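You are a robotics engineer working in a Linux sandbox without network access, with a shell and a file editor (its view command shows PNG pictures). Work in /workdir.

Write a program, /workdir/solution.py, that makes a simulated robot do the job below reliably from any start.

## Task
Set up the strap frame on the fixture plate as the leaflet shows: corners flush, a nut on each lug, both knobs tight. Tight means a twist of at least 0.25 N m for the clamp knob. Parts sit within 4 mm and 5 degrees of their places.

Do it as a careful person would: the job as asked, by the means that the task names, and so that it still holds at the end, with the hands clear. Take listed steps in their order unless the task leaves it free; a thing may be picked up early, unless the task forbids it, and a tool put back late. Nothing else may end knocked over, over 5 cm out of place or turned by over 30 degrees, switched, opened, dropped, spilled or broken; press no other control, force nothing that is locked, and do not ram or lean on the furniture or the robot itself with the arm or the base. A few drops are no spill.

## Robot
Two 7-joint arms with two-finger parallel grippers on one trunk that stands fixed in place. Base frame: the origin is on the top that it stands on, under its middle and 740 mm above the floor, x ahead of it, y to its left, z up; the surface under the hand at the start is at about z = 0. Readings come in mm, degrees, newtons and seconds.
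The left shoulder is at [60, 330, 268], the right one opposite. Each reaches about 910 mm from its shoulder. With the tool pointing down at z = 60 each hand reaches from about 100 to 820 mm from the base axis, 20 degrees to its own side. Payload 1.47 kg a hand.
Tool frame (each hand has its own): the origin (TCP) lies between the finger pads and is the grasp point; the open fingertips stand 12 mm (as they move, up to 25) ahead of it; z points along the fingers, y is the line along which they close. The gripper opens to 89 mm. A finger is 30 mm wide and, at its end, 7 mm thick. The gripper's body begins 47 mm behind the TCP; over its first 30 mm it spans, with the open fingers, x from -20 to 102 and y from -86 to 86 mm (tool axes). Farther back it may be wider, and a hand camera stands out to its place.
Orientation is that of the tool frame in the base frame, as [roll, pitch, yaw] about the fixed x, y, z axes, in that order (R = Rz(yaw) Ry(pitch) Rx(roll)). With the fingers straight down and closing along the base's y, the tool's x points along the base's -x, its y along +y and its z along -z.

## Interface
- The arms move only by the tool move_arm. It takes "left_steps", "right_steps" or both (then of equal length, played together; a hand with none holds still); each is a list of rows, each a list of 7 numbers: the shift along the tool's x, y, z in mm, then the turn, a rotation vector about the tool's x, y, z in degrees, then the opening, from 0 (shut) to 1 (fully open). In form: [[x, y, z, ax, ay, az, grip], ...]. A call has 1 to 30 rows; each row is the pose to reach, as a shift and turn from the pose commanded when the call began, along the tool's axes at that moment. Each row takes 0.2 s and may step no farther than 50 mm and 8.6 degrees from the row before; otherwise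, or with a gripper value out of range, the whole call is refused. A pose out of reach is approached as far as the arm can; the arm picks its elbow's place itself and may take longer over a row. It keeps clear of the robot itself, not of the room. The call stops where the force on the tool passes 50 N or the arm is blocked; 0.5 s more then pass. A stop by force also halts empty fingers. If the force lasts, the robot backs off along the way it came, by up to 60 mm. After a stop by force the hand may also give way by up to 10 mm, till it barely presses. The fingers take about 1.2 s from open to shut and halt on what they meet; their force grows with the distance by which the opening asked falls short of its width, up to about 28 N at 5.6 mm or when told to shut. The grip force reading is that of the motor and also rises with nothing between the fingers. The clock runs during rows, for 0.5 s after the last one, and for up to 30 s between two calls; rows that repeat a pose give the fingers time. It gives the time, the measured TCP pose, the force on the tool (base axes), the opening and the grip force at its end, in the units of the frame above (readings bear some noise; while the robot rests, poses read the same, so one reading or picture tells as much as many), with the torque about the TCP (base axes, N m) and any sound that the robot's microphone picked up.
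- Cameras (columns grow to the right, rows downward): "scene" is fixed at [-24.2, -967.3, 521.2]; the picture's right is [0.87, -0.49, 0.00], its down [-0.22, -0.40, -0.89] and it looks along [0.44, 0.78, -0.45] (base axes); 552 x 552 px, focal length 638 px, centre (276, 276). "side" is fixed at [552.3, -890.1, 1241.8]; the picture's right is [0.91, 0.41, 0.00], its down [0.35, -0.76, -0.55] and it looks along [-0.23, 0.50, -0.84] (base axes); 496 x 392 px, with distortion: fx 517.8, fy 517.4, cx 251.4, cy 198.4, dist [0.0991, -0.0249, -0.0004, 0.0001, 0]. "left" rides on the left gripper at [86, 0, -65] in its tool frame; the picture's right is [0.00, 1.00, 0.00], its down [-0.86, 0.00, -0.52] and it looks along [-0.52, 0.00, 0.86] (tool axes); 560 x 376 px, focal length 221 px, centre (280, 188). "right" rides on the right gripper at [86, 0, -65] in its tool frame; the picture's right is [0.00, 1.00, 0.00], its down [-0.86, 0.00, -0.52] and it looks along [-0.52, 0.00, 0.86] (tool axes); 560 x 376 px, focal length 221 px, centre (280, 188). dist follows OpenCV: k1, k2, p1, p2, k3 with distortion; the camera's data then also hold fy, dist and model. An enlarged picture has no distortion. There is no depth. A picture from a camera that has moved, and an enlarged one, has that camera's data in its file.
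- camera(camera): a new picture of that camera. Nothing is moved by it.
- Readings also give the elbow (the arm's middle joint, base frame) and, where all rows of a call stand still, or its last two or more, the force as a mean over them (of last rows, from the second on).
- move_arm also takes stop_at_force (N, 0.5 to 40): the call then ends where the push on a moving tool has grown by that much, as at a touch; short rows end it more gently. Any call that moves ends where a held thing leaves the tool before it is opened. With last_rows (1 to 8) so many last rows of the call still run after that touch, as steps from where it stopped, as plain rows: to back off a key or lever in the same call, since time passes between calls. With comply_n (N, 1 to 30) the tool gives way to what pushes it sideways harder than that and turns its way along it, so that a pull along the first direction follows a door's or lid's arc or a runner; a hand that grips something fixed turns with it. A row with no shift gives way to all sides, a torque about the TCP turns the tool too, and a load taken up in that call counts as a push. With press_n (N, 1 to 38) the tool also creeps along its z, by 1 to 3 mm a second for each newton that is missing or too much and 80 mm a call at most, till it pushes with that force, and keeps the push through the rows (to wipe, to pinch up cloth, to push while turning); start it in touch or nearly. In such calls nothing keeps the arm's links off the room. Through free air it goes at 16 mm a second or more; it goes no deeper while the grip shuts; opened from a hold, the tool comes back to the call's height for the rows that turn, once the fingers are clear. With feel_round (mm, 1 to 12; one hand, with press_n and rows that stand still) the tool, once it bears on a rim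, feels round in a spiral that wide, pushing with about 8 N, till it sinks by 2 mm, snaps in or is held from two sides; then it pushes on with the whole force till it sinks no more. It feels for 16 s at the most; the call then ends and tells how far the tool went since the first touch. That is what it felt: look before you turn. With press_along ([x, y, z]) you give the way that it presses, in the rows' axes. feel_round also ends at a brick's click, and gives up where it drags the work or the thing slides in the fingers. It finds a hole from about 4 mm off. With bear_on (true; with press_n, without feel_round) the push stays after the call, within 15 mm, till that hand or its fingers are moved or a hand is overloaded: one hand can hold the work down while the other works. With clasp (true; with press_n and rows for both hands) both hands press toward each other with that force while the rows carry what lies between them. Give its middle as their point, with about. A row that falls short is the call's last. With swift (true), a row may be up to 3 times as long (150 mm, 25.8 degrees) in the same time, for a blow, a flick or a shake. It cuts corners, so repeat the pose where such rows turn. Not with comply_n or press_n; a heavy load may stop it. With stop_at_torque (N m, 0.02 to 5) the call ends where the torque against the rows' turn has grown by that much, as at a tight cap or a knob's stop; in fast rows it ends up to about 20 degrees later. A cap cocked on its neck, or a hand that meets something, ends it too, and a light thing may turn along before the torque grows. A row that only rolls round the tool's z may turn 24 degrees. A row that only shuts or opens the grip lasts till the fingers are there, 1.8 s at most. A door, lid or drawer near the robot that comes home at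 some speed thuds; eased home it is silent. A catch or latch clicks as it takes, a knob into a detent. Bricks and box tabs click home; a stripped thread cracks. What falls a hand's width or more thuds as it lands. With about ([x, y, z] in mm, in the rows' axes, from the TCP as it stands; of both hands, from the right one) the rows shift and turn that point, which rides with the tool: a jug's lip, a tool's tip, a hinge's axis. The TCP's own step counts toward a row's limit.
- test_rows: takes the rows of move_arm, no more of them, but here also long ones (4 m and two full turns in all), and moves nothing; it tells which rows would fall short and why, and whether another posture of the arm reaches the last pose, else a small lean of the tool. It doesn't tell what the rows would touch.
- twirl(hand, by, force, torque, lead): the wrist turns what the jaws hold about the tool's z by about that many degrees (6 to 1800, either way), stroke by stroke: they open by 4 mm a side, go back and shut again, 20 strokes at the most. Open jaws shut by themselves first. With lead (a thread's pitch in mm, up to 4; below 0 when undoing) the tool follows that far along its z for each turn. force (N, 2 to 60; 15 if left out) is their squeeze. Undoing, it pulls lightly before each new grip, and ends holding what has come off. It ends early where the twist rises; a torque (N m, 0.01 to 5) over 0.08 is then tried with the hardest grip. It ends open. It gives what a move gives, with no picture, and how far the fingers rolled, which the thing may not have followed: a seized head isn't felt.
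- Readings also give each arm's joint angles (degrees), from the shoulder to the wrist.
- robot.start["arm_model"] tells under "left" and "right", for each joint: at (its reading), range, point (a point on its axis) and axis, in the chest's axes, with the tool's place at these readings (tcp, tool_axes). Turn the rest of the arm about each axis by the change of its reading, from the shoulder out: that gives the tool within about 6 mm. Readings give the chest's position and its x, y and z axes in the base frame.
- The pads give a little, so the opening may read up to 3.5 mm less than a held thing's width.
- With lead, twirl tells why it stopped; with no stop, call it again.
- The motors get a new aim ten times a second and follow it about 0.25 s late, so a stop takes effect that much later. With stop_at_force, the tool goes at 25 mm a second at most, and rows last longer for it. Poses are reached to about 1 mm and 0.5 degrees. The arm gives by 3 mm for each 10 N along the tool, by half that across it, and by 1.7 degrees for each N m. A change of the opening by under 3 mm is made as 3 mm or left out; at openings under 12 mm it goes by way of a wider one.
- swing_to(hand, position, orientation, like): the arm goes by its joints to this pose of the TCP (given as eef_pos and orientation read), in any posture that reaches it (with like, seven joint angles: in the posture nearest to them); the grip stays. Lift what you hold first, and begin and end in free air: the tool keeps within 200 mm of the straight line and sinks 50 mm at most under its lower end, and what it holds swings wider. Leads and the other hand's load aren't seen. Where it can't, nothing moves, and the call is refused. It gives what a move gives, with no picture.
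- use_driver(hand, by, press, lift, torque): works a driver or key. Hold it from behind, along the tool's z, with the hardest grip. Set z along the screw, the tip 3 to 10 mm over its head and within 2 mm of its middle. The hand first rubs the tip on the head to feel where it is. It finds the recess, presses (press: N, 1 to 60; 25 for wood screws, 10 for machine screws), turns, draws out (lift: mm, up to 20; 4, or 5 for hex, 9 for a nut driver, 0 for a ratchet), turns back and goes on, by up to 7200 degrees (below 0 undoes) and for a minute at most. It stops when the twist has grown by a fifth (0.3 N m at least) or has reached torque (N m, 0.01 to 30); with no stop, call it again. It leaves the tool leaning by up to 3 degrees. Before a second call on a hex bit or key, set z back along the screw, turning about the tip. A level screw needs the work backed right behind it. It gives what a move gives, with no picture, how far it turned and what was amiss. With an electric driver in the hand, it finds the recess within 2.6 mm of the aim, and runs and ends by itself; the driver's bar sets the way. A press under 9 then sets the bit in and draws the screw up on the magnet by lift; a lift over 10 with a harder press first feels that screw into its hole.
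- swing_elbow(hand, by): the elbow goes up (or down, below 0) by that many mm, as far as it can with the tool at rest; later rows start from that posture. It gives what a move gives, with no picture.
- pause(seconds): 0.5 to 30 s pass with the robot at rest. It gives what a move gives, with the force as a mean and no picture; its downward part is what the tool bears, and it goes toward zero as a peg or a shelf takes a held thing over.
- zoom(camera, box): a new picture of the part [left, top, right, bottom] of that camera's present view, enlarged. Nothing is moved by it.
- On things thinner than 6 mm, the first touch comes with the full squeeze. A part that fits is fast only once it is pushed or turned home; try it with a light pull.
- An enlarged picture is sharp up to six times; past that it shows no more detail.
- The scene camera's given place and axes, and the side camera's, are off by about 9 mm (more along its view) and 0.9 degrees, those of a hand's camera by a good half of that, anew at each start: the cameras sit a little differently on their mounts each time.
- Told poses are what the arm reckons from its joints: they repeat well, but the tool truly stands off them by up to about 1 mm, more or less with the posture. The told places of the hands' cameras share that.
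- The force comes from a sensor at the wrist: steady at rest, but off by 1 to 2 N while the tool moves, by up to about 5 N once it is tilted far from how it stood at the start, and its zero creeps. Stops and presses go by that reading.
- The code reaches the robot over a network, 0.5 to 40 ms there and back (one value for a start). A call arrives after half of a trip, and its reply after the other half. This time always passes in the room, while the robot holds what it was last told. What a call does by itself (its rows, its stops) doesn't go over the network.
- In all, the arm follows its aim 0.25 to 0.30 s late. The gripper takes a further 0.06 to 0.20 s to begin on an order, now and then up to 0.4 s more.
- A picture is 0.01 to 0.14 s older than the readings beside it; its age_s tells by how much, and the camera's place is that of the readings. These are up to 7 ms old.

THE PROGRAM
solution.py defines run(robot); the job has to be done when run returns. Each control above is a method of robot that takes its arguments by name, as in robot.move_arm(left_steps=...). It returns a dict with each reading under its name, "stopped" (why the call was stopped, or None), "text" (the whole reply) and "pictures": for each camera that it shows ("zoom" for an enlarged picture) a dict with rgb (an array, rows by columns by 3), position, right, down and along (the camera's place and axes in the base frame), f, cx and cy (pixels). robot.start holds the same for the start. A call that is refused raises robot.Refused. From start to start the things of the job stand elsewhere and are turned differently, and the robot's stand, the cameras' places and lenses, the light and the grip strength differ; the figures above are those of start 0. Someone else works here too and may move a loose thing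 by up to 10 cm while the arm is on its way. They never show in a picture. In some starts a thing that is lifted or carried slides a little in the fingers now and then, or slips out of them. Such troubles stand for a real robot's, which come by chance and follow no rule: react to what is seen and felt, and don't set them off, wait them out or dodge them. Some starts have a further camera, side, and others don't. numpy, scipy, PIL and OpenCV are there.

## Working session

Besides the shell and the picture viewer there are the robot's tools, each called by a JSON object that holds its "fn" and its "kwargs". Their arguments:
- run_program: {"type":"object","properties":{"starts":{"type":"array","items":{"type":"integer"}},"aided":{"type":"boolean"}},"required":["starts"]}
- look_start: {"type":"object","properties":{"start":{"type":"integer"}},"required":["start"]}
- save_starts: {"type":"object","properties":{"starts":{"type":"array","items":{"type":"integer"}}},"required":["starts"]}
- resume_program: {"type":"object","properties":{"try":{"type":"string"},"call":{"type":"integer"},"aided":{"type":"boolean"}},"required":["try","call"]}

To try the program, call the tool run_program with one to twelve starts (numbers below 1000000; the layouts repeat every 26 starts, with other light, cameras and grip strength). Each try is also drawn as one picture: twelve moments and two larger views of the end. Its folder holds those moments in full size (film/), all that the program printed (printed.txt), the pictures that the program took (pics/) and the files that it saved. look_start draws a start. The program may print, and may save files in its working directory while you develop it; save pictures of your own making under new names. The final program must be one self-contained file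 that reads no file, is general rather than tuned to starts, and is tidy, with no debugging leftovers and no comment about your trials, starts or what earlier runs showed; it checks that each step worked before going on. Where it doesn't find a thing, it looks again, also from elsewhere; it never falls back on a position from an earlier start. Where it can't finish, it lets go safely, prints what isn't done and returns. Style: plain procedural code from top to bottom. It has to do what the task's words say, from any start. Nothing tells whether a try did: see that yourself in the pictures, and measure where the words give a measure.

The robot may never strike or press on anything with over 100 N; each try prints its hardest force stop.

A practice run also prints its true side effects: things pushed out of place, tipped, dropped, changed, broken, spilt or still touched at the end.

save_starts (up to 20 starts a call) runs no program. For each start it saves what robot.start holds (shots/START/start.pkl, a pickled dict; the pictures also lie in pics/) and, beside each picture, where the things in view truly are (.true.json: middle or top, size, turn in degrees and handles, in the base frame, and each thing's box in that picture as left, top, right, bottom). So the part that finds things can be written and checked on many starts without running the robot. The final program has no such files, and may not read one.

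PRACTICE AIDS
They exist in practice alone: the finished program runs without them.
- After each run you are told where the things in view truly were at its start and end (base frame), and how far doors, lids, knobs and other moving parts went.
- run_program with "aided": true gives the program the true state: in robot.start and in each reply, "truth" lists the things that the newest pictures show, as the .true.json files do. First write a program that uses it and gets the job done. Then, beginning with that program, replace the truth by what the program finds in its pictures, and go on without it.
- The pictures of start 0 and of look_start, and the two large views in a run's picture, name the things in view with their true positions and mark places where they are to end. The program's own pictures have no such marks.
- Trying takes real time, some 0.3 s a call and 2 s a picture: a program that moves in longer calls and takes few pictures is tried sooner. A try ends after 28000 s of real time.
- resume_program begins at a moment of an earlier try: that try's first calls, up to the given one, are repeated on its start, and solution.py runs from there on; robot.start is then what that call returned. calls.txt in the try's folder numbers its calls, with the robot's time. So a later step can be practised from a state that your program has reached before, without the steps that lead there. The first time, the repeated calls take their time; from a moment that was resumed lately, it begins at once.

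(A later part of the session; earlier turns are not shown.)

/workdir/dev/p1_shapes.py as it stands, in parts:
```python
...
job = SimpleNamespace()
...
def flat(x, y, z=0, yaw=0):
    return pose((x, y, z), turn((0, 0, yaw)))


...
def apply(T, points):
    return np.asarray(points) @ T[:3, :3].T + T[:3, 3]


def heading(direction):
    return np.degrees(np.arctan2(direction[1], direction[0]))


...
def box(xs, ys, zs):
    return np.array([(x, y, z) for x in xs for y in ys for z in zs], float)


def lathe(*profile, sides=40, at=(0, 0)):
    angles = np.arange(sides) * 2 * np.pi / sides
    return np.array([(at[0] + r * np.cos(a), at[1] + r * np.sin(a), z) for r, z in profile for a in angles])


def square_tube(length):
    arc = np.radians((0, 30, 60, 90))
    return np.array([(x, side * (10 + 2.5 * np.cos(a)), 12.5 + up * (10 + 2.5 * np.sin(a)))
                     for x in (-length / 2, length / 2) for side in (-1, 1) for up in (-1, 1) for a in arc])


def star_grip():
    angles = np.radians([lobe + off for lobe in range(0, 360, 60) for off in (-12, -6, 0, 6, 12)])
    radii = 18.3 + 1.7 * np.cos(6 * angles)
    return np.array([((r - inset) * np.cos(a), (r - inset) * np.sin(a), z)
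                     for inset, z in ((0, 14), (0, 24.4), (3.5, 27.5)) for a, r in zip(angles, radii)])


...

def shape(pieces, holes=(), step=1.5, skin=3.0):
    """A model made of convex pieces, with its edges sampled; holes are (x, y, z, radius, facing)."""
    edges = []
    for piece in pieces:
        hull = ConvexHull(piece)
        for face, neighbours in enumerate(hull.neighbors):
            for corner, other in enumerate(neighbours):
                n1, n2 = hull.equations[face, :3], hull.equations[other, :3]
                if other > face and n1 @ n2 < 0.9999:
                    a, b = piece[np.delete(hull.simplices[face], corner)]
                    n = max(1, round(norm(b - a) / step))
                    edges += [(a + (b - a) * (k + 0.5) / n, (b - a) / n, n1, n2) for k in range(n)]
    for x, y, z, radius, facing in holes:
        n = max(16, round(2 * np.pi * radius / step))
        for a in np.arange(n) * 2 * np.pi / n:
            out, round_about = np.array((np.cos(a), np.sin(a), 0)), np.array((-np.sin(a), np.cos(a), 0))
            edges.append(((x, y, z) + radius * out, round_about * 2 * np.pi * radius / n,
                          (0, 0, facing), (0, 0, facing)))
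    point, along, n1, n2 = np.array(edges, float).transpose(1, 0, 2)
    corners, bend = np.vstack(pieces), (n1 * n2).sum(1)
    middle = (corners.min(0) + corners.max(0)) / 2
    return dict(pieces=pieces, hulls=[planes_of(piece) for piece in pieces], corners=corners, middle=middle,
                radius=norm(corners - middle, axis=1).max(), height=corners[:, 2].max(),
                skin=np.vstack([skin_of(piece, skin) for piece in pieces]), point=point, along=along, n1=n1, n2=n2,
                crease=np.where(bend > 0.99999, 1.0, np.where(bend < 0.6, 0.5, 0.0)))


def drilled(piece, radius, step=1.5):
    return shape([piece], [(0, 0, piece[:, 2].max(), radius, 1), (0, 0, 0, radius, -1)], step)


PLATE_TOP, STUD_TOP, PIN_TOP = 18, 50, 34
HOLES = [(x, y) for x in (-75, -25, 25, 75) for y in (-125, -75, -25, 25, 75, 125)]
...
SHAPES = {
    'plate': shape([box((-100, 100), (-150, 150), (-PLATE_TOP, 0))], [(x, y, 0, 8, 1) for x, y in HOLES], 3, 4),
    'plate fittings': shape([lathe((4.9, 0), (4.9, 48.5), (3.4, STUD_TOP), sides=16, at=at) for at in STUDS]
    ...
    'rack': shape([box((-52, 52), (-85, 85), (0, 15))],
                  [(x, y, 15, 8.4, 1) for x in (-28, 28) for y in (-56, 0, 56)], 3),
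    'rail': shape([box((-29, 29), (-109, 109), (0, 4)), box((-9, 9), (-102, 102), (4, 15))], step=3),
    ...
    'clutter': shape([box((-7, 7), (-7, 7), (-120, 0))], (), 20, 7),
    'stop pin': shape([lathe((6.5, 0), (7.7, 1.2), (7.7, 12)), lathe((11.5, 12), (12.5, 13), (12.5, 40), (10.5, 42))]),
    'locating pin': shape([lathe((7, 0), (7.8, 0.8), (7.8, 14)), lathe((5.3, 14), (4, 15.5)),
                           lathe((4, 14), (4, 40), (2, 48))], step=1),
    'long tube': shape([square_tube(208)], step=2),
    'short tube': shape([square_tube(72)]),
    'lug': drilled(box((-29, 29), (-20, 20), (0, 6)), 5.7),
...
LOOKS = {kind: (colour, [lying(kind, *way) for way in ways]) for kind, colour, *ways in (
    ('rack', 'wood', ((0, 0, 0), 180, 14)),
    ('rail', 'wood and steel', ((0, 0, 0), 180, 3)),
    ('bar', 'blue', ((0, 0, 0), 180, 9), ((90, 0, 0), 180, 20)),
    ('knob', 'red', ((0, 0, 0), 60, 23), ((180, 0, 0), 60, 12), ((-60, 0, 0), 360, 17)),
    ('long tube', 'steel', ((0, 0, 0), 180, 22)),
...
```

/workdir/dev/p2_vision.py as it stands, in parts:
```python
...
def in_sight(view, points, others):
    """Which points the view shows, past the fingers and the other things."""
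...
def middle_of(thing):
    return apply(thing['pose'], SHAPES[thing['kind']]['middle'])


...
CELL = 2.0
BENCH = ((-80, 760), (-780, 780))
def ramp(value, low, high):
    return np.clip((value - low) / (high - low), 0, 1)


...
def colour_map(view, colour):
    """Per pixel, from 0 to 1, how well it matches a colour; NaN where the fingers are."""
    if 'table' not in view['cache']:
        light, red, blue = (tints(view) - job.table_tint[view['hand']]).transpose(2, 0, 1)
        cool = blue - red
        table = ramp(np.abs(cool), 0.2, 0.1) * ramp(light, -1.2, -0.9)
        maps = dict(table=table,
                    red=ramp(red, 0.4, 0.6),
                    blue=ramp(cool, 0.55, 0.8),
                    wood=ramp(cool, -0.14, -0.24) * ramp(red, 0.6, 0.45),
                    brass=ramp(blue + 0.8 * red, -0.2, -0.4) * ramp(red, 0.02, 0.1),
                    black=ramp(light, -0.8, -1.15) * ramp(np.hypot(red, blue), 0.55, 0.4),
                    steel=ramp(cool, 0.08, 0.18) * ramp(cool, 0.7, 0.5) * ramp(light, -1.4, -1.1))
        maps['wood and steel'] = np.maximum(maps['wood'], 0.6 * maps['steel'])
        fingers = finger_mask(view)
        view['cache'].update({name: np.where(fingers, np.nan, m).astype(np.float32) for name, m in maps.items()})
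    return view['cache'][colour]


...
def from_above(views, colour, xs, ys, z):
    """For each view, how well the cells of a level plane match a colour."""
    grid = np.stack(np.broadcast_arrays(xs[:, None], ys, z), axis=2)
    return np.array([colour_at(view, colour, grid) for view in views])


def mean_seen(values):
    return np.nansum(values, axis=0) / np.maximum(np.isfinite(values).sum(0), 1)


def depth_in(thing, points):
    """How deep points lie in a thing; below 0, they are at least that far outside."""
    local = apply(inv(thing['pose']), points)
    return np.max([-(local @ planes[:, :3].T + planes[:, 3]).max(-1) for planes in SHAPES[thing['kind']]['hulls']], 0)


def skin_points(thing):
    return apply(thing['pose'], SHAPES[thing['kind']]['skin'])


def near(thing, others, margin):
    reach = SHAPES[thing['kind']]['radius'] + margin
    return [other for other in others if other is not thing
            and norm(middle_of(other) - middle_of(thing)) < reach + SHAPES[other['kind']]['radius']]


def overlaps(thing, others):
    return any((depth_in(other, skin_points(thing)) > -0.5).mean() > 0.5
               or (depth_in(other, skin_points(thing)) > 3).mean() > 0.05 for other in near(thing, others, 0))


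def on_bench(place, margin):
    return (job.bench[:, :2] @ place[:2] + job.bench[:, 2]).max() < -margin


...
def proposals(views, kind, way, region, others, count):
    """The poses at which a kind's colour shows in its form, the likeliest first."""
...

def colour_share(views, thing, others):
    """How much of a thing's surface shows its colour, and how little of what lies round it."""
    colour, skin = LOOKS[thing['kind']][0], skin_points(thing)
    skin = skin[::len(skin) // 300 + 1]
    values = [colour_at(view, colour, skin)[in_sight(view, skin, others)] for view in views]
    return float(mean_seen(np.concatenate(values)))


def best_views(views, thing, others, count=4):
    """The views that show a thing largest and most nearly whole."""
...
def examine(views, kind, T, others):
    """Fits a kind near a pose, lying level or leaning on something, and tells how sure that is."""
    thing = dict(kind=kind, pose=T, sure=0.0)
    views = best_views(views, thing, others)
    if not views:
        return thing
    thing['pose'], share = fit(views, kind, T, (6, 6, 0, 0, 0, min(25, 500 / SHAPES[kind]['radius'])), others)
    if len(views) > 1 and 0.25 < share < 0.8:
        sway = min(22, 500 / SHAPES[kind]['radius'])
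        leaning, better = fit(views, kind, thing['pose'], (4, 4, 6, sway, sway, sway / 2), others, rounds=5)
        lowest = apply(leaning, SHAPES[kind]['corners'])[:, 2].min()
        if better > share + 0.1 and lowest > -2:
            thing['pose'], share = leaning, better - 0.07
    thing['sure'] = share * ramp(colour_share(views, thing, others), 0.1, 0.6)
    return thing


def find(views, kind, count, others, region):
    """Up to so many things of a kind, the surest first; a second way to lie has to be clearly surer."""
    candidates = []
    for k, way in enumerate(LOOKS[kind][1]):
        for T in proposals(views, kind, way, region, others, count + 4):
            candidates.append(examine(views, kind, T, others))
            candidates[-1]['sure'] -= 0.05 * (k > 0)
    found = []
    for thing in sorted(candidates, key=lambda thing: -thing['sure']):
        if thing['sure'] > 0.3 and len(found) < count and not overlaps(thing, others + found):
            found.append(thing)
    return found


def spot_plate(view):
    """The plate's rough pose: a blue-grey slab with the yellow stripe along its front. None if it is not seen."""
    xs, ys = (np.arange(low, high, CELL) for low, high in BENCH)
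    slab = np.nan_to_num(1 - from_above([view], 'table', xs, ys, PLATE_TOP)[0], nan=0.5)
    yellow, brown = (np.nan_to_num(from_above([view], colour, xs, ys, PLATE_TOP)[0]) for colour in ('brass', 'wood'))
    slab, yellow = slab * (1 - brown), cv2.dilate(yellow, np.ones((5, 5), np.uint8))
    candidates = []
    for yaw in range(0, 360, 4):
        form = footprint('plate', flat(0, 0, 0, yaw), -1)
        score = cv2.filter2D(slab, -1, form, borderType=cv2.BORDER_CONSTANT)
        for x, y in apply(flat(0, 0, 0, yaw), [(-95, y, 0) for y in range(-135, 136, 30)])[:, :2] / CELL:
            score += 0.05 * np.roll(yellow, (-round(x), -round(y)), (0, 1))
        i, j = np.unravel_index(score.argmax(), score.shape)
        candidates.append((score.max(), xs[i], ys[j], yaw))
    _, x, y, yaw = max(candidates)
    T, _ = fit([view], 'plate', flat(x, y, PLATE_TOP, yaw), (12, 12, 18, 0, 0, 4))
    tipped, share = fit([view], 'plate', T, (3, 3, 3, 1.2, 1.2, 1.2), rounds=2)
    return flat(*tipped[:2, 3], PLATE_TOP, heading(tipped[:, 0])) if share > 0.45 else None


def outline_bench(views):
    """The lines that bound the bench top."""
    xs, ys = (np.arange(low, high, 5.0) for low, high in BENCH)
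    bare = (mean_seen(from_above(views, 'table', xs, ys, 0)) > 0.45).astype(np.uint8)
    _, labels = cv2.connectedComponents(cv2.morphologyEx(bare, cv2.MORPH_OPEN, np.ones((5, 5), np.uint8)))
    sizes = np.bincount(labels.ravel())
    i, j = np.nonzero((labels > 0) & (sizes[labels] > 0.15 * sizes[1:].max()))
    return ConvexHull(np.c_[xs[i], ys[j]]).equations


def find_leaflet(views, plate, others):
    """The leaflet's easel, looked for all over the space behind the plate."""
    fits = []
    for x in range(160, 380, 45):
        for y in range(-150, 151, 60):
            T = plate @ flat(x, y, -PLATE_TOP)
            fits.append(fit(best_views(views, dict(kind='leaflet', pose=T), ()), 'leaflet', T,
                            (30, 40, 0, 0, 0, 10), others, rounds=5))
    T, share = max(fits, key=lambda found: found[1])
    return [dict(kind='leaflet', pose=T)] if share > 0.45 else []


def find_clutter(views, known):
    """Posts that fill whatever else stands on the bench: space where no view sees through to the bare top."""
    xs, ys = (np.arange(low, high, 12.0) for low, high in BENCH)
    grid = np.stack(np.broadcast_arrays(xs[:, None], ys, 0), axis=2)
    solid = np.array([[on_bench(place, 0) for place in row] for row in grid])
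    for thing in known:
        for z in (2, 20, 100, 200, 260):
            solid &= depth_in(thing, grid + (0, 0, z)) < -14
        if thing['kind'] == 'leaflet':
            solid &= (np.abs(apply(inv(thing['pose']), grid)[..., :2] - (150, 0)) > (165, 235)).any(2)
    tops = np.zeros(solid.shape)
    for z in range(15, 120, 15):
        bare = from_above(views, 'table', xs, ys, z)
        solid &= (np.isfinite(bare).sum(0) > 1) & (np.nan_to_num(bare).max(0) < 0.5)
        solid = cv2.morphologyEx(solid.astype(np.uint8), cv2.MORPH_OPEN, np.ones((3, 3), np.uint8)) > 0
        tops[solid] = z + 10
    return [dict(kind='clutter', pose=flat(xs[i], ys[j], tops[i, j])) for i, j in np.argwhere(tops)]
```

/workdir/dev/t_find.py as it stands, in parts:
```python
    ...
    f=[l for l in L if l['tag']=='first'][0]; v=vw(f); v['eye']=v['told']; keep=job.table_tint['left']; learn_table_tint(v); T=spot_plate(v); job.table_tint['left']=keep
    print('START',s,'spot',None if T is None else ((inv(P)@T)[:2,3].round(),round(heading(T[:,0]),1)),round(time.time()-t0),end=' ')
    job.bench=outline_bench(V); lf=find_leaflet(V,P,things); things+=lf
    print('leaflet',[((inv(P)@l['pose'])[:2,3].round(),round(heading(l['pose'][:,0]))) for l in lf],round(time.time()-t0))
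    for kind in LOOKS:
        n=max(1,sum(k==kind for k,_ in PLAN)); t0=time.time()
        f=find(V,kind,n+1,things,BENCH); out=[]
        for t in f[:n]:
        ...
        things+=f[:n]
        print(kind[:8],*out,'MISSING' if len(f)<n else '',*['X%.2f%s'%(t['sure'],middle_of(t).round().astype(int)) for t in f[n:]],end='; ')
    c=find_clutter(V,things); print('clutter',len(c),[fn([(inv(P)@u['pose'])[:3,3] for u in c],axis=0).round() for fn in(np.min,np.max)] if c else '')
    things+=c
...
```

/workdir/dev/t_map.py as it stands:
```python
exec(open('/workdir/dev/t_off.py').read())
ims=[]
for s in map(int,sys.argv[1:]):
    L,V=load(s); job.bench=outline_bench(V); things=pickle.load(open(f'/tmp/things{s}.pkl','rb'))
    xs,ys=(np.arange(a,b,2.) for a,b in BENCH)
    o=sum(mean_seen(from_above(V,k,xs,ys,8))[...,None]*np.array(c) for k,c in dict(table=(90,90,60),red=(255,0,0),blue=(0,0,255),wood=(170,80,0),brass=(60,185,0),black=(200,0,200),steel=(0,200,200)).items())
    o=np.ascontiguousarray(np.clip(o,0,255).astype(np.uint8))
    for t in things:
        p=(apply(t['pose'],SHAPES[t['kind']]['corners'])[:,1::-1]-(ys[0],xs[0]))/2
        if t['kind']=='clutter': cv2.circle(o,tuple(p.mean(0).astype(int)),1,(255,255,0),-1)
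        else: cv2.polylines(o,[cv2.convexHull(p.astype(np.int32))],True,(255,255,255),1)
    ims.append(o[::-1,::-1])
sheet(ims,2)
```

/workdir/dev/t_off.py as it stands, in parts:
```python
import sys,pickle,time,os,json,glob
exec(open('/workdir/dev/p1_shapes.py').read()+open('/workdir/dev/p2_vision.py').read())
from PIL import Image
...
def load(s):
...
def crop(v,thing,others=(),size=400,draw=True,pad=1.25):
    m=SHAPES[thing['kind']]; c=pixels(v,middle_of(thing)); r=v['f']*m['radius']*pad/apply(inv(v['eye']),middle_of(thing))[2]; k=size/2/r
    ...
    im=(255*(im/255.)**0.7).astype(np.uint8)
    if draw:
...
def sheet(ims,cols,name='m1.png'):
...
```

View /workdir/m1.png

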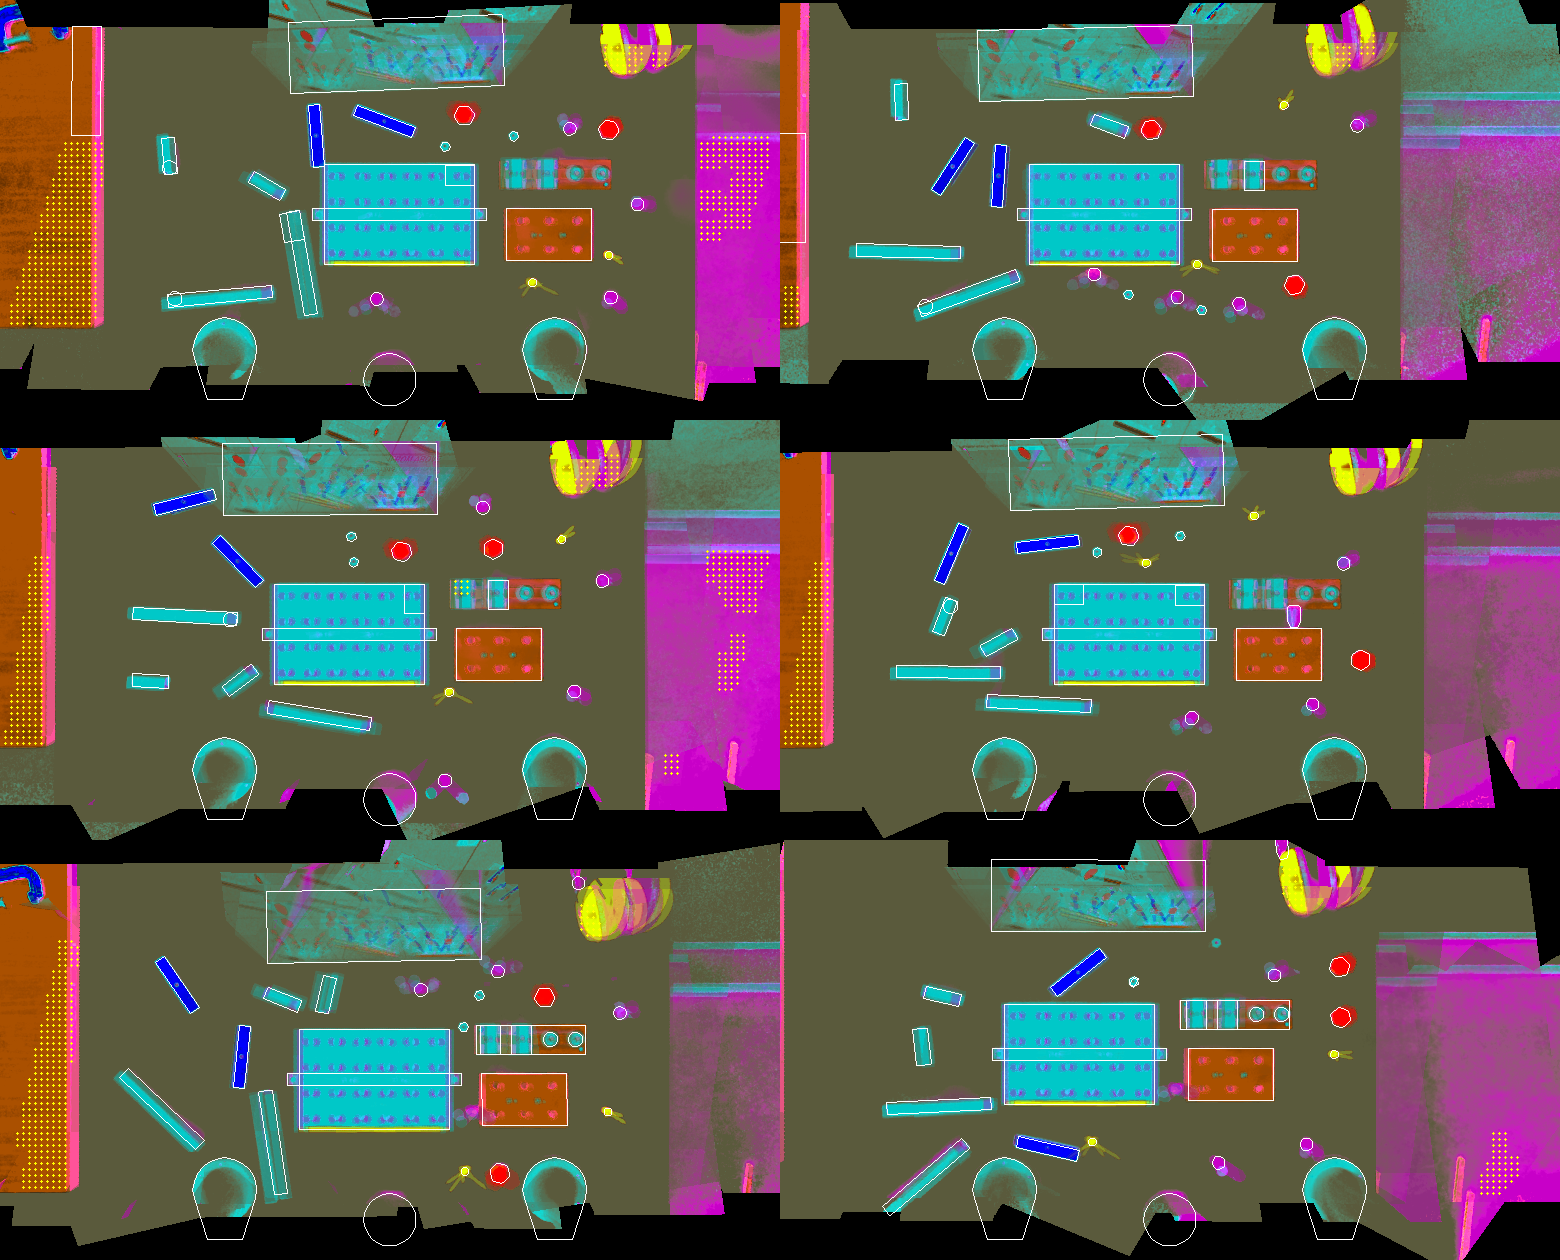

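```bash
cd /workdir; cat > /tmp/a.py <<'E'
exec(open('/workdir/dev/t_off.py').read())
ims=[]
for s,kind,T in ((11,'rail',flat(80,-312,-18)),(12,'rail',flat(80,-312,-18)),(1,'stop pin',None),(8,'stop pin',None),(9,'stop pin',None),(8,'nut',None),(10,'nut',None)):
    L,V=load(s); job.bench=outline_bench(V); P=flat(*L[0]['plate']); things=pickle.load(open(f'/tmp/things{s}.pkl','rb'))
    k=list(LOOKS); others=[t for t in things if t['kind'] not in k[k.index(kind):]+['clutter']]
    print(s,kind)
    for T0 in proposals(V,kind,LOOKS[kind][1][0],BENCH,others,7):
        t=examine(V,kind,T0,others); print('  ',T0[:3,3].round(),round(heading(T0[:,0])),t['pose'][:3,3].round(),round(t['sure'],2),round(colour_share(V,t,others),2),len(best_views(V,t,others)))
    if T is not None: cand=[P@T]
    else:
        cand=[flat(*u['centre'][:2]) for u in L[0]['truth'] if u['name'].endswith(kind) and min(norm(middle_of(t)-u['centre']) for t in things if t['kind']==kind)>3.5]
    for T0 in cand[:1]:
        t=examine(V,kind,T0,others); print('  true',T0[:3,3],t['pose'][:3,3].round(),round(t['sure'],2),round(colour_share(V,t,others),2))
        c=[crop(v,t,others,size=220,pad=1.5 if T is None else 1.05) for v in best_views(V,t,others)]; ims+=c+[c[0]*0]*(4-len(c))
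sheet(ims,8)
E
python /tmp/a.py
```

```text
11 rail
   [210. 750.   0.] 90 [209. 751.   0.] 0.05 0.91 4
   [ 268. -200.   15.] 0 [ 269. -194.   15.] 0.22 0.76 4
   [ 268. -210.   15.] 0 [ 269. -210.   15.] 0.18 0.77 4
   [ 268. -220.   15.] 0 [ 269. -220.   15.] 0.17 0.79 4
   [ 318. -218.   15.] 0 [ 314. -215.   15.] 0.23 0.77 4
   [238. 750.   0.] 90 [240. 752.   0.] 0.03 0.93 4
   [ 410. -236.    0.] 0 [ 411. -236.    0.] 0.51 0.62 4
  true [ 411. -232.    0.] [ 410. -236.    0.] 0.51 0.62
12 rail
   [208. 750.   0.] 90 [209. 750.   0.] 0.07 0.96 4
   [ 268. -200.   15.] 0 [ 268. -194.   15.] 0.23 0.76 4
   [ 268. -210.   15.] 0 [ 268. -209.   15.] 0.2 0.76 4
   [ 268. -220.   15.] 0 [ 269. -220.   15.] 0.19 0.79 4
   [234. 750.   0.] 90 [231. 751.   0.] 0.03 0.96 4
   [ 318. -218.   15.] 0 [ 314. -213.   15.] 0.26 0.77 4
   [208. 706.   0.] 90 [209. 709.  -0.] 0.33 0.89 4
  true [ 411. -232.    0.] [ 410. -233.   -0.] 0.42 0.56
1 stop pin
   [ 414. -460.    0.] 0 [ 414. -460.    0.] 0.84 0.71 4
   [680. 624.   0.] 0 [674. 620.   0.] 0.15 0.47 1
   [660. 624.   0.] 0 [661. 620.   0.] 0.17 0.47 1
   [  50. -618.    0.] 0 [  49. -619.    0.] 0.25 0.7 1
   [ 650. -458.    0.] 0 [ 648. -457.    0.] 0.25 0.46 3
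   [ 670. -376.    0.] 0 [ 674. -377.   -0.] 0.48 0.53 1
   [ 570. -466.    0.] 0 [ 571. -468.    0.] 0.31 0.56 4
  true [ 218. -167.    0.] [ 217. -166.   -0.] 0.81 0.66
8 stop pin
   [ 150. -274.    0.] 0 [ 151. -273.    0.] 0.85 0.81 3
   [114. -98.   0.] 0 [114. -97.   0.] 0.86 0.78 2
   [ 720. -228.    0.] 0 [ 723. -229.    0.] 0.18 0.41 1
   [ 680. -304.    0.] 0 [ 676. -312.    1.] 0.4 0.93 2
   [ 490. -210.    0.] 0 [ 489. -209.    0.] 0.82 0.61 4
   [666. 772.   0.] 0 [669. 777.  -0.] 0.24 0.61 2
   [ 620. -320.    0.] 0 [ 621. -319.    0.] 0.3 0.66 3
  true [262. -12.   0.] [262. -13.   0.] 0.69 0.6
9 stop pin
   [ 510. -376.    0.] 0 [ 508. -374.    0.] 0.93 0.75 4
   [682.  24.   0.] 0 [679.  26.   0.] 0.23 1.0 1
   [ 696. -358.    0.] 0 [ 696. -357.    0.] 0.45 0.92 2
   [710. 702.   0.] 0 [710. 702.   0.] 0.04 0.26 1
   [212. 150.   0.] 0 [211. 151.   0.] 0.89 0.72 4
   [  74. -770.    0.] 0 [  74. -769.    0.] 0.24 0.96 1
   [  38. -544.    0.] 0 [  41. -546.    0.] 0.2 0.75 1
  true [168. -11.   0.] [168. -11.   0.] 0.89 0.65
8 nut
   [476.  72.   0.] 0 [476.  72.   0.] 0.79 0.58 4
   [376. 492.  28.] 0 [376. 493.  28.] 0.28 0.78 4
   [ 40. 542.  25.] 0 [ 40. 541.  25.] 0.27 0.95 1
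   [450. 484.  25.] 20 [451. 484.  25.] 0.29 0.88 4
   [144. 418.  25.] 20 [146. 421.  25.] 0.26 0.86 4
   [236. 366.  25.] 0 [237. 367.  25.] 0.21 0.89 4
   [220. 558.  25.] 20 [225. 558.  25.] 0.31 0.86 3
  true [553. -93.   0.] [553. -94.   0.] 0.59 0.41
10 nut
   [516.  68.   0.] 0 [515.  67.   0.] 0.6 0.5 4
   [488. 706.  25.] 40 [487. 701.  25.] 0.26 0.84 3
   [316. 442.  25.] 40 [318. 441.  25.] 0.28 0.82 4
   [ 576. -154.    0.] 40 [ 575. -154.   -0.] 0.49 0.43 4
   [274. 402.  25.] 40 [279. 400.  25.] 0.25 0.86 4
   [532. 150.  25.] 0 [527. 148.  25.] 0.22 0.91 4
   [362. 404.  25.] 0 [364. 403.  25.] 0.33 0.84 4
  true [ 576. -156.    0.] [ 575. -154.    0.] 0.48 0.43
```

View /workdir/m1.png

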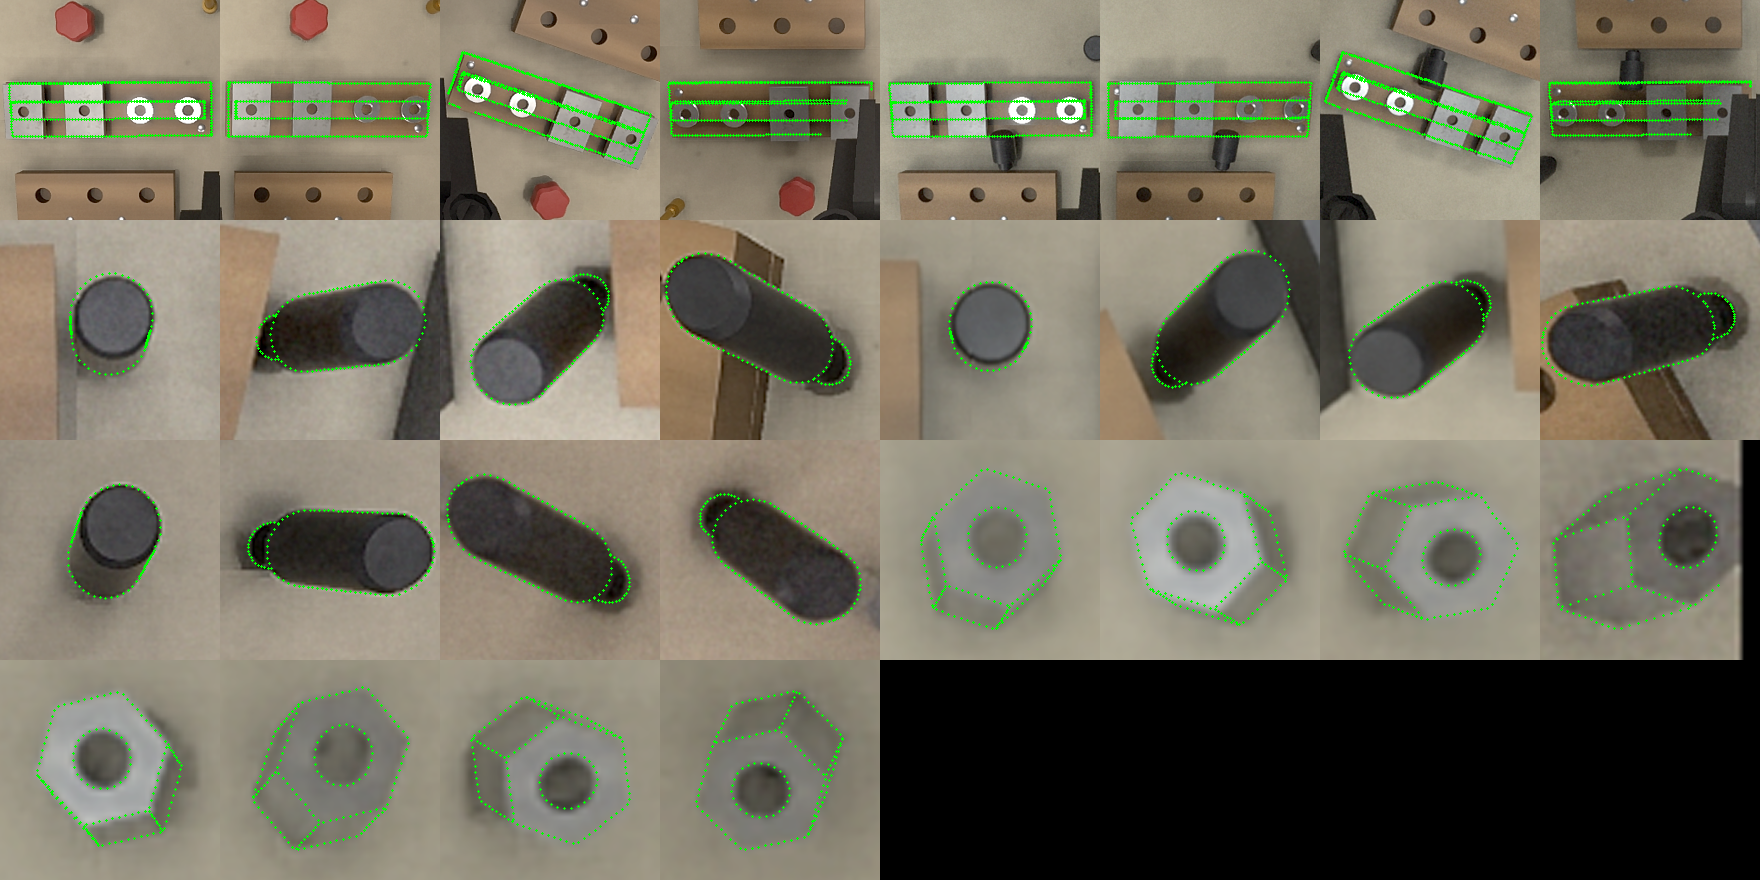

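```bash
cd /workdir; python - <<'E'
v=open('dev/p2_vision.py').read()
a=v.index("def on_bench"); b=v.index("def colour_share")
v=v[:a]+'''def relief(things, xs, ys):
    """The height of the things over each cell."""
    heights = np.zeros((len(xs), len(ys)), np.float32)
    pieces = [apply(thing['pose'], piece) for thing in things for piece in SHAPES[thing['kind']]['pieces']]
    for piece in sorted(pieces, key=lambda piece: piece[:, 2].max()):
        cells = np.rint((piece[:, 1::-1] - (ys[0], xs[0])) / (xs[1] - xs[0])).astype(np.int32)
        cv2.fillConvexPoly(heights, cv2.convexHull(cells), float(piece[:, 2].max()))
    return heights


def footprint(kind, T, z):
    """Two filters: the mean over this cut through the shape, and over a ring round it."""
    ticks = CELL * np.arange(-(SHAPES[kind]['radius'] // CELL + 5), SHAPES[kind]['radius'] // CELL + 6)
    inside = depth_in(dict(kind=kind, pose=T), np.stack(np.broadcast_arrays(ticks[:, None], ticks, z), axis=2)) > 0
    ring = (cv2.dilate(inside.astype(np.uint8), np.ones((7, 7), np.uint8)) > 0) & ~inside
    return inside / inside.sum(), ring / ring.sum()


def filtered(cells, kernel):
    return cv2.filter2D(cells.astype(np.float32), -1, kernel.astype(np.float32), borderType=cv2.BORDER_CONSTANT)


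def proposals(views, kind, way, region, others, count):
    """The poses, on the bench or on other things, at which a kind's colour shows in its form."""
    (rest, period, level), colour = way, LOOKS[kind][0]
    xs, ys = (np.arange(low, high, CELL) for low, high in region)
    yaws = np.arange(0, period, min(20, 300 / SHAPES[kind]['radius']))
    filters = [footprint(kind, flat(0, 0, 0, yaw) @ rest, level) for yaw in yaws]
    heights, poses = relief(others, xs, ys), []
    open_bench = cv2.dilate(heights, np.ones((11, 11), np.uint8)) == 0
    for support, low, high in ((0, 0, 8), (16, 8, 30), (45, 30, 60)):
        seen = mean_seen(from_above(views, colour, xs, ys, support + level)) * (heights < support + level + 2)
        busy = np.maximum(seen, open_bench * mean_seen(1 - from_above(views, 'table', xs, ys, support + level)))
        scores = np.array([filtered(seen, inside) - 0.9 * filtered(busy, ring) for inside, ring in filters])
        best = scores.max(0) * (heights >= low) * (heights < high)
        for _ in range(count):
            i, j = np.unravel_index(best.argmax(), best.shape)
            if best[i, j] < 0.2:
                break
            poses.append(flat(xs[i], ys[j], heights[i, j], yaws[scores[:, i, j].argmax()]) @ rest)
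            cv2.circle(best, (int(j), int(i)), 9, 0, -1)
    return poses


'''+v[b:]
v=v.replace("black=ramp(light, -0.8, -1.15) * ramp(np.hypot(red, blue), 0.55, 0.4),","black=ramp(light - 0.4 * ramp(cool, 0.1, 0.2), -0.8, -1.15) * ramp(np.hypot(red, blue), 0.55, 0.4),")
v=v.replace('''        if better > share + 0.1 and lowest > -2:
''','''        propped = any(depth_in(other, skin_points(dict(kind=kind, pose=leaning))).max() > -2.5
                      for other in near(thing, others, 10))
        if better > share + (0.1 if propped else 0.25) and lowest > -2:
''')
v=v.replace("0.1, 0.6)\n    return thing","0.1, 0.5)\n    return thing")
v=v.replace('''    """How much of a thing's surface shows its colour, and how little of what lies round it."""''','''    """How much of a thing's surface shows its colour."""''')
v=v.replace("""        for T in proposals(views, kind, way, region, others, count + 4):
            candidates.append(examine(views, kind, T, others))
            candidates[-1]['sure'] -= 0.05 * (k > 0)
""","""        for T in proposals(views, kind, way, region, others, count + 3):
            thing = examine(views, kind, T, others)
            thing['sure'] -= 0.07 * (k > 0) + 0.07 * ((T @ inv(way[0]))[2, 3] > 16)
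            candidates.append(thing)
""").replace('the surest first; a second way to lie has to be clearly surer."""','the surest first; an unusual way or place to lie counts against them."""')
v=v.replace("""        form = footprint('plate', flat(0, 0, 0, yaw), -1)
        score = cv2.filter2D(slab, -1, form, borderType=cv2.BORDER_CONSTANT)
""","""        inside, ring = footprint('plate', flat(0, 0, 0, yaw), -1)
        score = filtered(slab, inside - 0.8 * ring)
""")
a=v.index("def outline_bench"); b=v.index("def find_leaflet")
v=v[:a]+v[b:]
a=v.index("def find_clutter")
v=v[:a]+'''def find_clutter(views, known):
    """Posts that fill whatever else stands near the parts: space where no view sees through to the bare top."""
    xs, ys = (np.arange(low, high, 12.0) for low, high in BENCH)
    parts = [thing for thing in known if thing['kind'] in LOOKS]
    solid = cv2.dilate(relief(parts, xs, ys), np.ones((27, 27), np.uint8)) > 0
    solid &= cv2.dilate(relief(known, xs, ys), np.ones((3, 3), np.uint8)) == 0
    tops = np.zeros(solid.shape)
    for z in range(15, 120, 15):
        bare = from_above(views, 'table', xs, ys, z)
        grid = np.stack(np.broadcast_arrays(xs[:, None], ys, z), axis=2)
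        for view, cells in zip(views, bare):
            cells[~in_sight(view, grid.reshape(-1, 3), known).reshape(solid.shape)] = np.nan
        solid &= np.isfinite(bare).any(0) & (np.nan_to_num(bare).max(0) < 0.5)
        solid = cv2.morphologyEx(solid.astype(np.uint8), cv2.MORPH_OPEN, np.ones((4, 4), np.uint8)) > 0
        tops[solid] = z + 10
    return [dict(kind='clutter', pose=flat(xs[i], ys[j], tops[i, j])) for i, j in np.argwhere(tops)]
'''
open('dev/p2_vision.py','w').write(v)
for f in('t_find','t_map'):
    t=open(f'dev/{f}.py').read().replace("job.bench=outline_bench(V); ","").replace("cv2.circle(o,tuple(p.mean(0).astype(int)),1,(255,255,0),-1)","cv2.circle(o,tuple(p.mean(0).astype(int)),1,(0,0,0),-1)")
    t=t.replace("""print('START',s,'spot',None if T is None else ((inv(P)@T)[:2,3].round(),round(heading(T[:,0]),1)),round(time.time()-t0),end=' ')""","print('START',s,None if T is None else norm((inv(P)@T)[:2,3]).round(),end=' '); t1=time.time()")
    t=t.replace("print('leaflet',[((inv(P)@l['pose'])[:2,3].round(),round(heading(l['pose'][:,0]))) for l in lf],round(time.time()-t0))","print(len(lf),end=' ')")
    t=t.replace("print('clutter',len(c),[fn([(inv(P)@u['pose'])[:3,3] for u in c],axis=0).round() for fn in(np.min,np.max)] if c else '')","print('clutter',len(c),round(time.time()-t1),'s')").replace("kind[:8]","kind[:3]").replace("['X%.2f%s'%(t['sure'],middle_of(t).round().astype(int)) for t in f[n:]]","['X%.2f'%t['sure'] for t in f[n:]]")
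    open(f'dev/{f}.py','w').write(t)
E
export OMP_NUM_THREADS=1 OPENBLAS_NUM_THREADS=1; (python dev/t_find.py 0 1 2 4 5 6 > /tmp/a.txt 2>&1 &  python dev/t_find.py 3 7 8 9 10 11 12 > /tmp/b.txt 2>&1; wait); cat /tmp/a.txt /tmp/b.txt
```

```text
START 0 4.0 1 rac 0.88 ; rai 0.51  X0.31; bar 0.80 0.80 ; kno 0.79 0.78 ; lon 0.68 0.65 ; sto 0.90 0.85 0.84 0.82  X0.49; loc 0.82 0.72  X0.51; lug 0.85 0.80  X0.33; sho 0.65 0.61  X0.31; was 0.87 0.85 ; nut 0.83 0.55  X0.43; clutter 16 72 s
START 1 0.0 1 rac 0.79 ; rai 0.32  X0.30; bar 0.94 0.93 ; kno 0.90 0.67 ; lon 0.63 0.54 ; sto 0.84 0.81 0.78 0.73  X0.56; loc 0.77 0.75  X0.43; lug 0.45 e17 0.38 e113  X0.31; sho 0.64 0.62  X0.31; was MISSING; nut 0.73 0.69  X0.45; clutter 400 71 s
START 2 4.0 1 rac 0.88 ; rai 0.36  X0.33; bar 0.91 0.84 ; kno 0.93 0.88 ; lon 0.55 e5 L11 0.51 ; sto 0.92 0.89 0.88 0.88  X0.41; loc 0.76 0.76  X0.36; lug 0.31 e340 MISSING; sho 0.75 0.61 ; was MISSING; nut 0.83 0.80  X0.43; clutter 756 71 s
START 4 9.0 1 rac 0.91 ; rai 0.45 ; bar 0.90 0.89 ; kno 0.96 0.95 ; lon 0.56 0.43 ; sto 0.87 0.87 0.86 0.69  X0.35; loc 0.81 0.79  X0.44; lug 0.77 0.69  X0.33; sho 0.71 0.53 ; was 0.86 0.84 ; nut 0.88 0.56  X0.41; clutter 28 73 s
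START 5 2.0 1 rac 0.89 ; rai 0.46 ; bar 0.94 0.90 ; kno 0.96 0.86 ; lon 0.65 0.52 ; sto 0.91 0.89 0.75 0.38 e363  X0.37; loc 0.80 0.78  X0.36; lug 0.82 0.79  X0.34; sho 0.70 0.56 ; was 0.90 0.88 ; nut 0.80 0.78 e3  X0.42; clutter 20 69 s
START 6 3.0 1 rac 0.90 ; rai 0.52  X0.30; bar 0.88 0.85 ; kno 0.95 0.86 ; lon 0.58 e3 0.54 ; sto 0.93 0.91 0.85 0.69  X0.48; loc 0.74 e3 0.73  X0.36; lug 0.79 0.71 ; sho 0.63 0.56 ; was 0.85 0.84 ; nut 0.58 0.54  X0.50; clutter 25 70 s
START 3 7.0 1 rac 0.87 ; rai MISSING; bar 0.90 0.89 ; kno 0.96 0.95 ; lon 0.64 0.48 ; sto 0.91 0.85 0.84 0.72 L90  X0.36; loc 0.78 0.73  X0.49; lug 0.30 e454 MISSING; sho 0.76 0.59  X0.36; was MISSING; nut 0.77 0.73  X0.40; clutter 39 67 s
START 7 4.0 1 rac 0.82 ; rai 0.37 ; bar 0.92 0.92  X0.30; kno 0.94 0.90 ; lon 0.66 0.50 ; sto 0.91 0.88 0.84 0.82  X0.48; loc 0.81 0.76  X0.43; lug 0.34 e698 MISSING; sho 0.67 e3 L3 0.61  X0.30; was MISSING; nut 0.80 0.71  X0.45; clutter 493 68 s
START 8 4.0 1 rac 0.85 ; rai 0.43  X0.33; bar 0.92 0.88 ; kno 0.93 0.91 ; lon 0.66 0.41 e5 ; sto 0.86 0.86 0.85 0.78  X0.37; loc 0.81 0.76  X0.36; lug 0.79 0.77  X0.39; sho 0.65 0.40 e7 ; was 0.86 0.84 ; nut 0.79 0.74  X0.34; clutter 0 73 s
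START 9 6.0 1 rac 0.88 ; rai 0.35 ; bar 0.93 0.93 ; kno 0.96 0.85 ; lon 0.63 0.60 ; sto 0.93 e3 0.90 0.89 0.88 ; loc 0.82 0.78  X0.44; lug 0.52 e17 0.34 e658  X0.33; sho 0.79 0.59 e6 L1  X0.57; was MISSING; nut 0.80 0.66  X0.39; clutter 72 75 s
START 10 4.0 1 rac 0.87 ; rai 0.46 ; bar 0.92 0.76  X0.70; kno 0.94 0.88 ; lon 0.57 0.49 ; sto 0.90 0.81 0.79 0.69 L90  X0.34; loc 0.83 0.81  X0.43; lug 0.81 0.79 ; sho 0.73 0.69  X0.32; was 0.88 0.86 ; nut 0.70 0.61 e3  X0.38; clutter 0 70 s
START 11 1.0 1 rac 0.86 ; rai MISSING; bar 0.78 0.62 ; kno 0.93 0.73 ; lon 0.76 0.57 ; sto 0.92 0.88 0.82 0.73  X0.40; loc 0.79 0.76  X0.48; lug 0.48 e17 MISSING; sho 0.68 0.62 ; was MISSING; nut 0.59 0.45  X0.45; clutter 0 67 s
START 12 5.0 1 rac 0.85 ; rai 0.30 ; bar 0.94 0.91  X0.32; kno 0.94 0.84 L3 ; lon 0.74 0.71 ; sto 0.90 0.87 0.83 e3 0.68 L74  X0.42; loc 0.72 0.68 e3  X0.35; lug 0.36 e606 MISSING; sho 0.63 0.49 e8 ; was MISSING; nut 0.65 0.58  X0.44; clutter 0 75 s
```

```bash
cd /workdir; python - <<'E'
p=open('dev/p1_shapes.py').read()
p=p.replace('''def shape(pieces, holes=(), step=1.5, skin=3.0):
    """A model made of convex pieces, with its edges sampled; holes are (x, y, z, radius, facing)."""
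    edges = []
''','''def shape(pieces, rims=(), step=1.5, skin=3.0):
    """A model made of convex pieces, with its edges sampled; a hole's rim is its corners and the way it faces."""
    lines = [(a, b, facing, facing) for rim, facing in rims for a, b in zip(rim, np.roll(rim, 1, axis=0))]
''')
a=p.index("                    a, b = piece[np.delete"); b=p.index("    point, along, n1, n2 =")
p=p[:a]+'''                    lines.append((*piece[np.delete(hull.simplices[face], corner)], n1, n2))
    edges = []
    for a, b, n1, n2 in lines:
        n = max(1, round(norm(b - a) / step))
        edges += [(a + (b - a) * (k + 0.5) / n, (b - a) / n, n1, n2) for k in range(n)]
'''+p[b:]
p=p.replace('''def drilled(piece, radius, step=1.5):
    return shape([piece], [(0, 0, piece[:, 2].max(), radius, 1), (0, 0, 0, radius, -1)], step)
''','''def hole(at, z, radius, facing=1):
    return lathe((radius * 1.008, z), sides=24, at=at), (0, 0, facing)


def drilled(piece, radius, step=1.5):
    return shape([piece], [hole((0, 0), piece[:, 2].max(), radius), hole((0, 0), 0, radius, -1)], step)


def square_tube(length):
    arc = np.radians((0, 30, 60, 90))
    piece = np.array([(x, side * (10 + 2.5 * np.cos(a)), 12.5 + up * (10 + 2.5 * np.sin(a)))
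                      for x in (-length / 2, length / 2) for side in (-1, 1) for up in (-1, 1) for a in arc])
    return shape([piece], [(box((end * length / 2,), (-10.5, 10.5), (2, 23))[[0, 1, 3, 2]], (end, 0, 0))
                           for end in (-1, 1)])
''')
a=p.index("def square_tube"); b=p.index("def star_grip"); p=p[:a]+p[b:]
p=p.replace("[(x, y, 0, 8, 1) for x, y in HOLES]","[hole(at, 0, 8) for at in HOLES]").replace("[(x, y, 15, 8.4, 1) for x in","[hole((x, y), 15, 8.4) for x in")
p=p.replace("shape([square_tube(208)], step=2)","square_tube(208)").replace("shape([square_tube(72)])","square_tube(72)")
p=p.replace("('rail', 'wood and steel',","('rail', 'any',")
open('dev/p1_shapes.py','w').write(p)
v=open('dev/p2_vision.py').read()
v=v.replace("        maps['wood and steel'] = np.maximum(maps['wood'], 0.6 * maps['steel'])\n","").replace("maps = dict(table=table,","maps = dict(table=table, any=1 - table,")
v=v.replace("mean_seen(1 - from_above(views, 'table', xs, ys, support + level))","mean_seen(from_above(views, 'any', xs, ys, support + level))")
v=v.replace("np.nan_to_num(1 - from_above([view], 'table', xs, ys, PLATE_TOP)[0], nan=0.5)","np.nan_to_num(from_above([view], 'any', xs, ys, PLATE_TOP)[0], nan=0.5)")
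a=v.index("    candidates = []\n    for k, way"); b=v.index("def spot_plate")
v=v[:a]+'''    candidates, found = [], []
    for k, way in enumerate(LOOKS[kind][1]):
        for T in proposals(views, kind, way, region, others, count + 3):
            thing = examine(views, kind, T, others)
            thing['sure'] -= 0.07 * (k > 0) + 0.07 * ((T @ inv(way[0]))[2, 3] > 16)
            candidates.append(thing)
        found = []
        for thing in sorted(candidates, key=lambda thing: -thing['sure']):
            if thing['sure'] > 0.3 and len(found) < count and not overlaps(thing, others + found):
                found.append(thing)
        if sum(thing['sure'] > 0.65 for thing in found) == count:
            break
    return found


'''+v[b:]
open('dev/p2_vision.py','w').write(v)
t=open('dev/t_find.py').read().replace("find(V,kind,n+1,","find(V,kind,n,")
open('dev/t_find.py','w').write(t)
E
export OMP_NUM_THREADS=1 OPENBLAS_NUM_THREADS=1; (python dev/t_find.py 0 1 2 4 5 6 > /tmp/a.txt 2>&1 &  python dev/t_find.py 3 7 8 9 10 11 12 > /tmp/b.txt 2>&1; wait); cat /tmp/a.txt /tmp/b.txt; python dev/t_map.py 4 5 8 12
```

```text
START 0 4.0 1 rac 0.88 ; rai 0.51 ; bar 0.81 0.80 ; kno 0.79 0.78 ; lon 0.69 0.66 ; sto 0.90 0.84 0.84 0.82 ; loc 0.82 0.72 ; lug 0.85 0.79 ; sho 0.69 0.65 ; was 0.87 0.85 ; nut 0.85 0.55 ; clutter 16 53 s
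START 1 0.0 1 rac 0.79 ; rai 0.45 ; bar 0.94 0.93 ; kno 0.90 0.68 ; lon 0.63 0.56 ; sto 0.84 0.81 0.79 0.73 ; loc 0.77 0.75 ; lug 0.79 0.79 ; sho 0.65 0.64 ; was 0.81 0.77 ; nut 0.74 0.69 ; clutter 332 41 s
START 2 4.0 1 rac 0.88 ; rai 0.50 ; bar 0.91 0.84 ; kno 0.93 0.88 ; lon 0.55 e5 L11 0.53 ; sto 0.92 0.89 0.88 0.88 ; loc 0.76 0.76 ; lug 0.80 0.77 ; sho 0.81 0.65 ; was 0.86 0.84 ; nut 0.83 0.80 ; clutter 473 39 s
START 4 9.0 1 rac 0.91 ; rai 0.51 ; bar 0.90 0.88 ; kno 0.96 0.95 ; lon 0.58 0.45 ; sto 0.87 0.87 0.86 0.69 ; loc 0.81 0.79 ; lug 0.77 0.69 ; sho 0.72 0.56 ; was 0.86 0.84 ; nut 0.88 0.57 ; clutter 28 40 s
START 5 2.0 1 rac 0.89 ; rai 0.46 ; bar 0.95 0.90 ; kno 0.96 0.86 ; lon 0.67 0.53 ; sto 0.91 0.89 0.74 0.38 e363 ; loc 0.80 0.79 ; lug 0.82 0.79 ; sho 0.72 0.59 ; was 0.89 0.88 ; nut 0.80 0.78 e3 ; clutter 20 45 s
START 6 3.0 1 rac 0.90 ; rai 0.52 ; bar 0.88 0.85 ; kno 0.95 0.86 ; lon 0.59 e3 0.55 ; sto 0.93 0.91 0.85 0.69 ; loc 0.74 e3 0.73 ; lug 0.78 0.71 ; sho 0.64 0.60 ; was 0.85 0.84 ; nut 0.58 0.54 ; clutter 25 49 s
START 3 7.0 1 rac 0.87 ; rai 0.48 ; bar 0.90 0.88 ; kno 0.96 0.95 ; lon 0.67 0.48 ; sto 0.91 0.82 0.82 0.71 L90 ; loc 0.78 0.73 ; lug 0.87 0.79 ; sho 0.78 0.63 ; was 0.86 0.83 ; nut 0.76 0.73 ; clutter 39 51 s
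START 7 4.0 1 rac 0.82 ; rai 0.47 ; bar 0.92 0.92 ; kno 0.94 0.90 ; lon 0.68 0.52 ; sto 0.91 0.88 0.84 0.82 ; loc 0.81 0.76 ; lug 0.79 0.78 ; sho 0.66 0.64 ; was 0.85 0.84 ; nut 0.80 0.71 ; clutter 180 41 s
START 8 4.0 1 rac 0.85 ; rai 0.43 ; bar 0.92 0.88 ; kno 0.93 0.91 ; lon 0.67 0.51 ; sto 0.86 0.86 0.85 0.78 ; loc 0.81 0.76 ; lug 0.79 0.77 ; sho 0.71 0.68 ; was 0.86 0.84 ; nut 0.79 0.74 ; clutter 0 39 s
START 9 6.0 1 rac 0.88 ; rai 0.34 ; bar 0.93 0.93 ; kno 0.96 0.85 ; lon 0.64 0.61 ; sto 0.93 e3 0.90 0.89 0.88 ; loc 0.82 0.78 ; lug 0.52 e17 0.34 e658 ; sho 0.78 0.67 ; was MISSING; nut 0.80 0.66 ; clutter 81 37 s
START 10 4.0 1 rac 0.87 ; rai 0.46 ; bar 0.92 0.76 ; kno 0.94 0.88 ; lon 0.57 0.55 ; sto 0.90 0.81 0.79 0.69 L90 ; loc 0.83 0.81 ; lug 0.81 0.79 ; sho 0.74 0.72 ; was 0.88 0.86 ; nut 0.70 0.61 e3 ; clutter 0 43 s
START 11 1.0 1 rac 0.86 ; rai 0.51 ; bar 0.78 0.64 ; kno 0.93 0.73 ; lon 0.76 0.58 ; sto 0.92 0.88 0.82 0.73 ; loc 0.79 0.76 ; lug 0.80 0.69 ; sho 0.70 0.66 ; was 0.85 0.83 ; nut 0.59 0.45 ; clutter 0 49 s
START 12 5.0 1 rac 0.85 ; rai 0.47 ; bar 0.94 0.91 ; kno 0.94 0.84 L3 ; lon 0.75 0.72 ; sto 0.90 0.87 0.82 e3 0.68 L74 ; loc 0.72 0.68 e3 ; lug 0.81 0.75 ; sho 0.73 0.64 ; was 0.89 0.87 ; nut 0.65 0.58 ; clutter 0 52 s
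```

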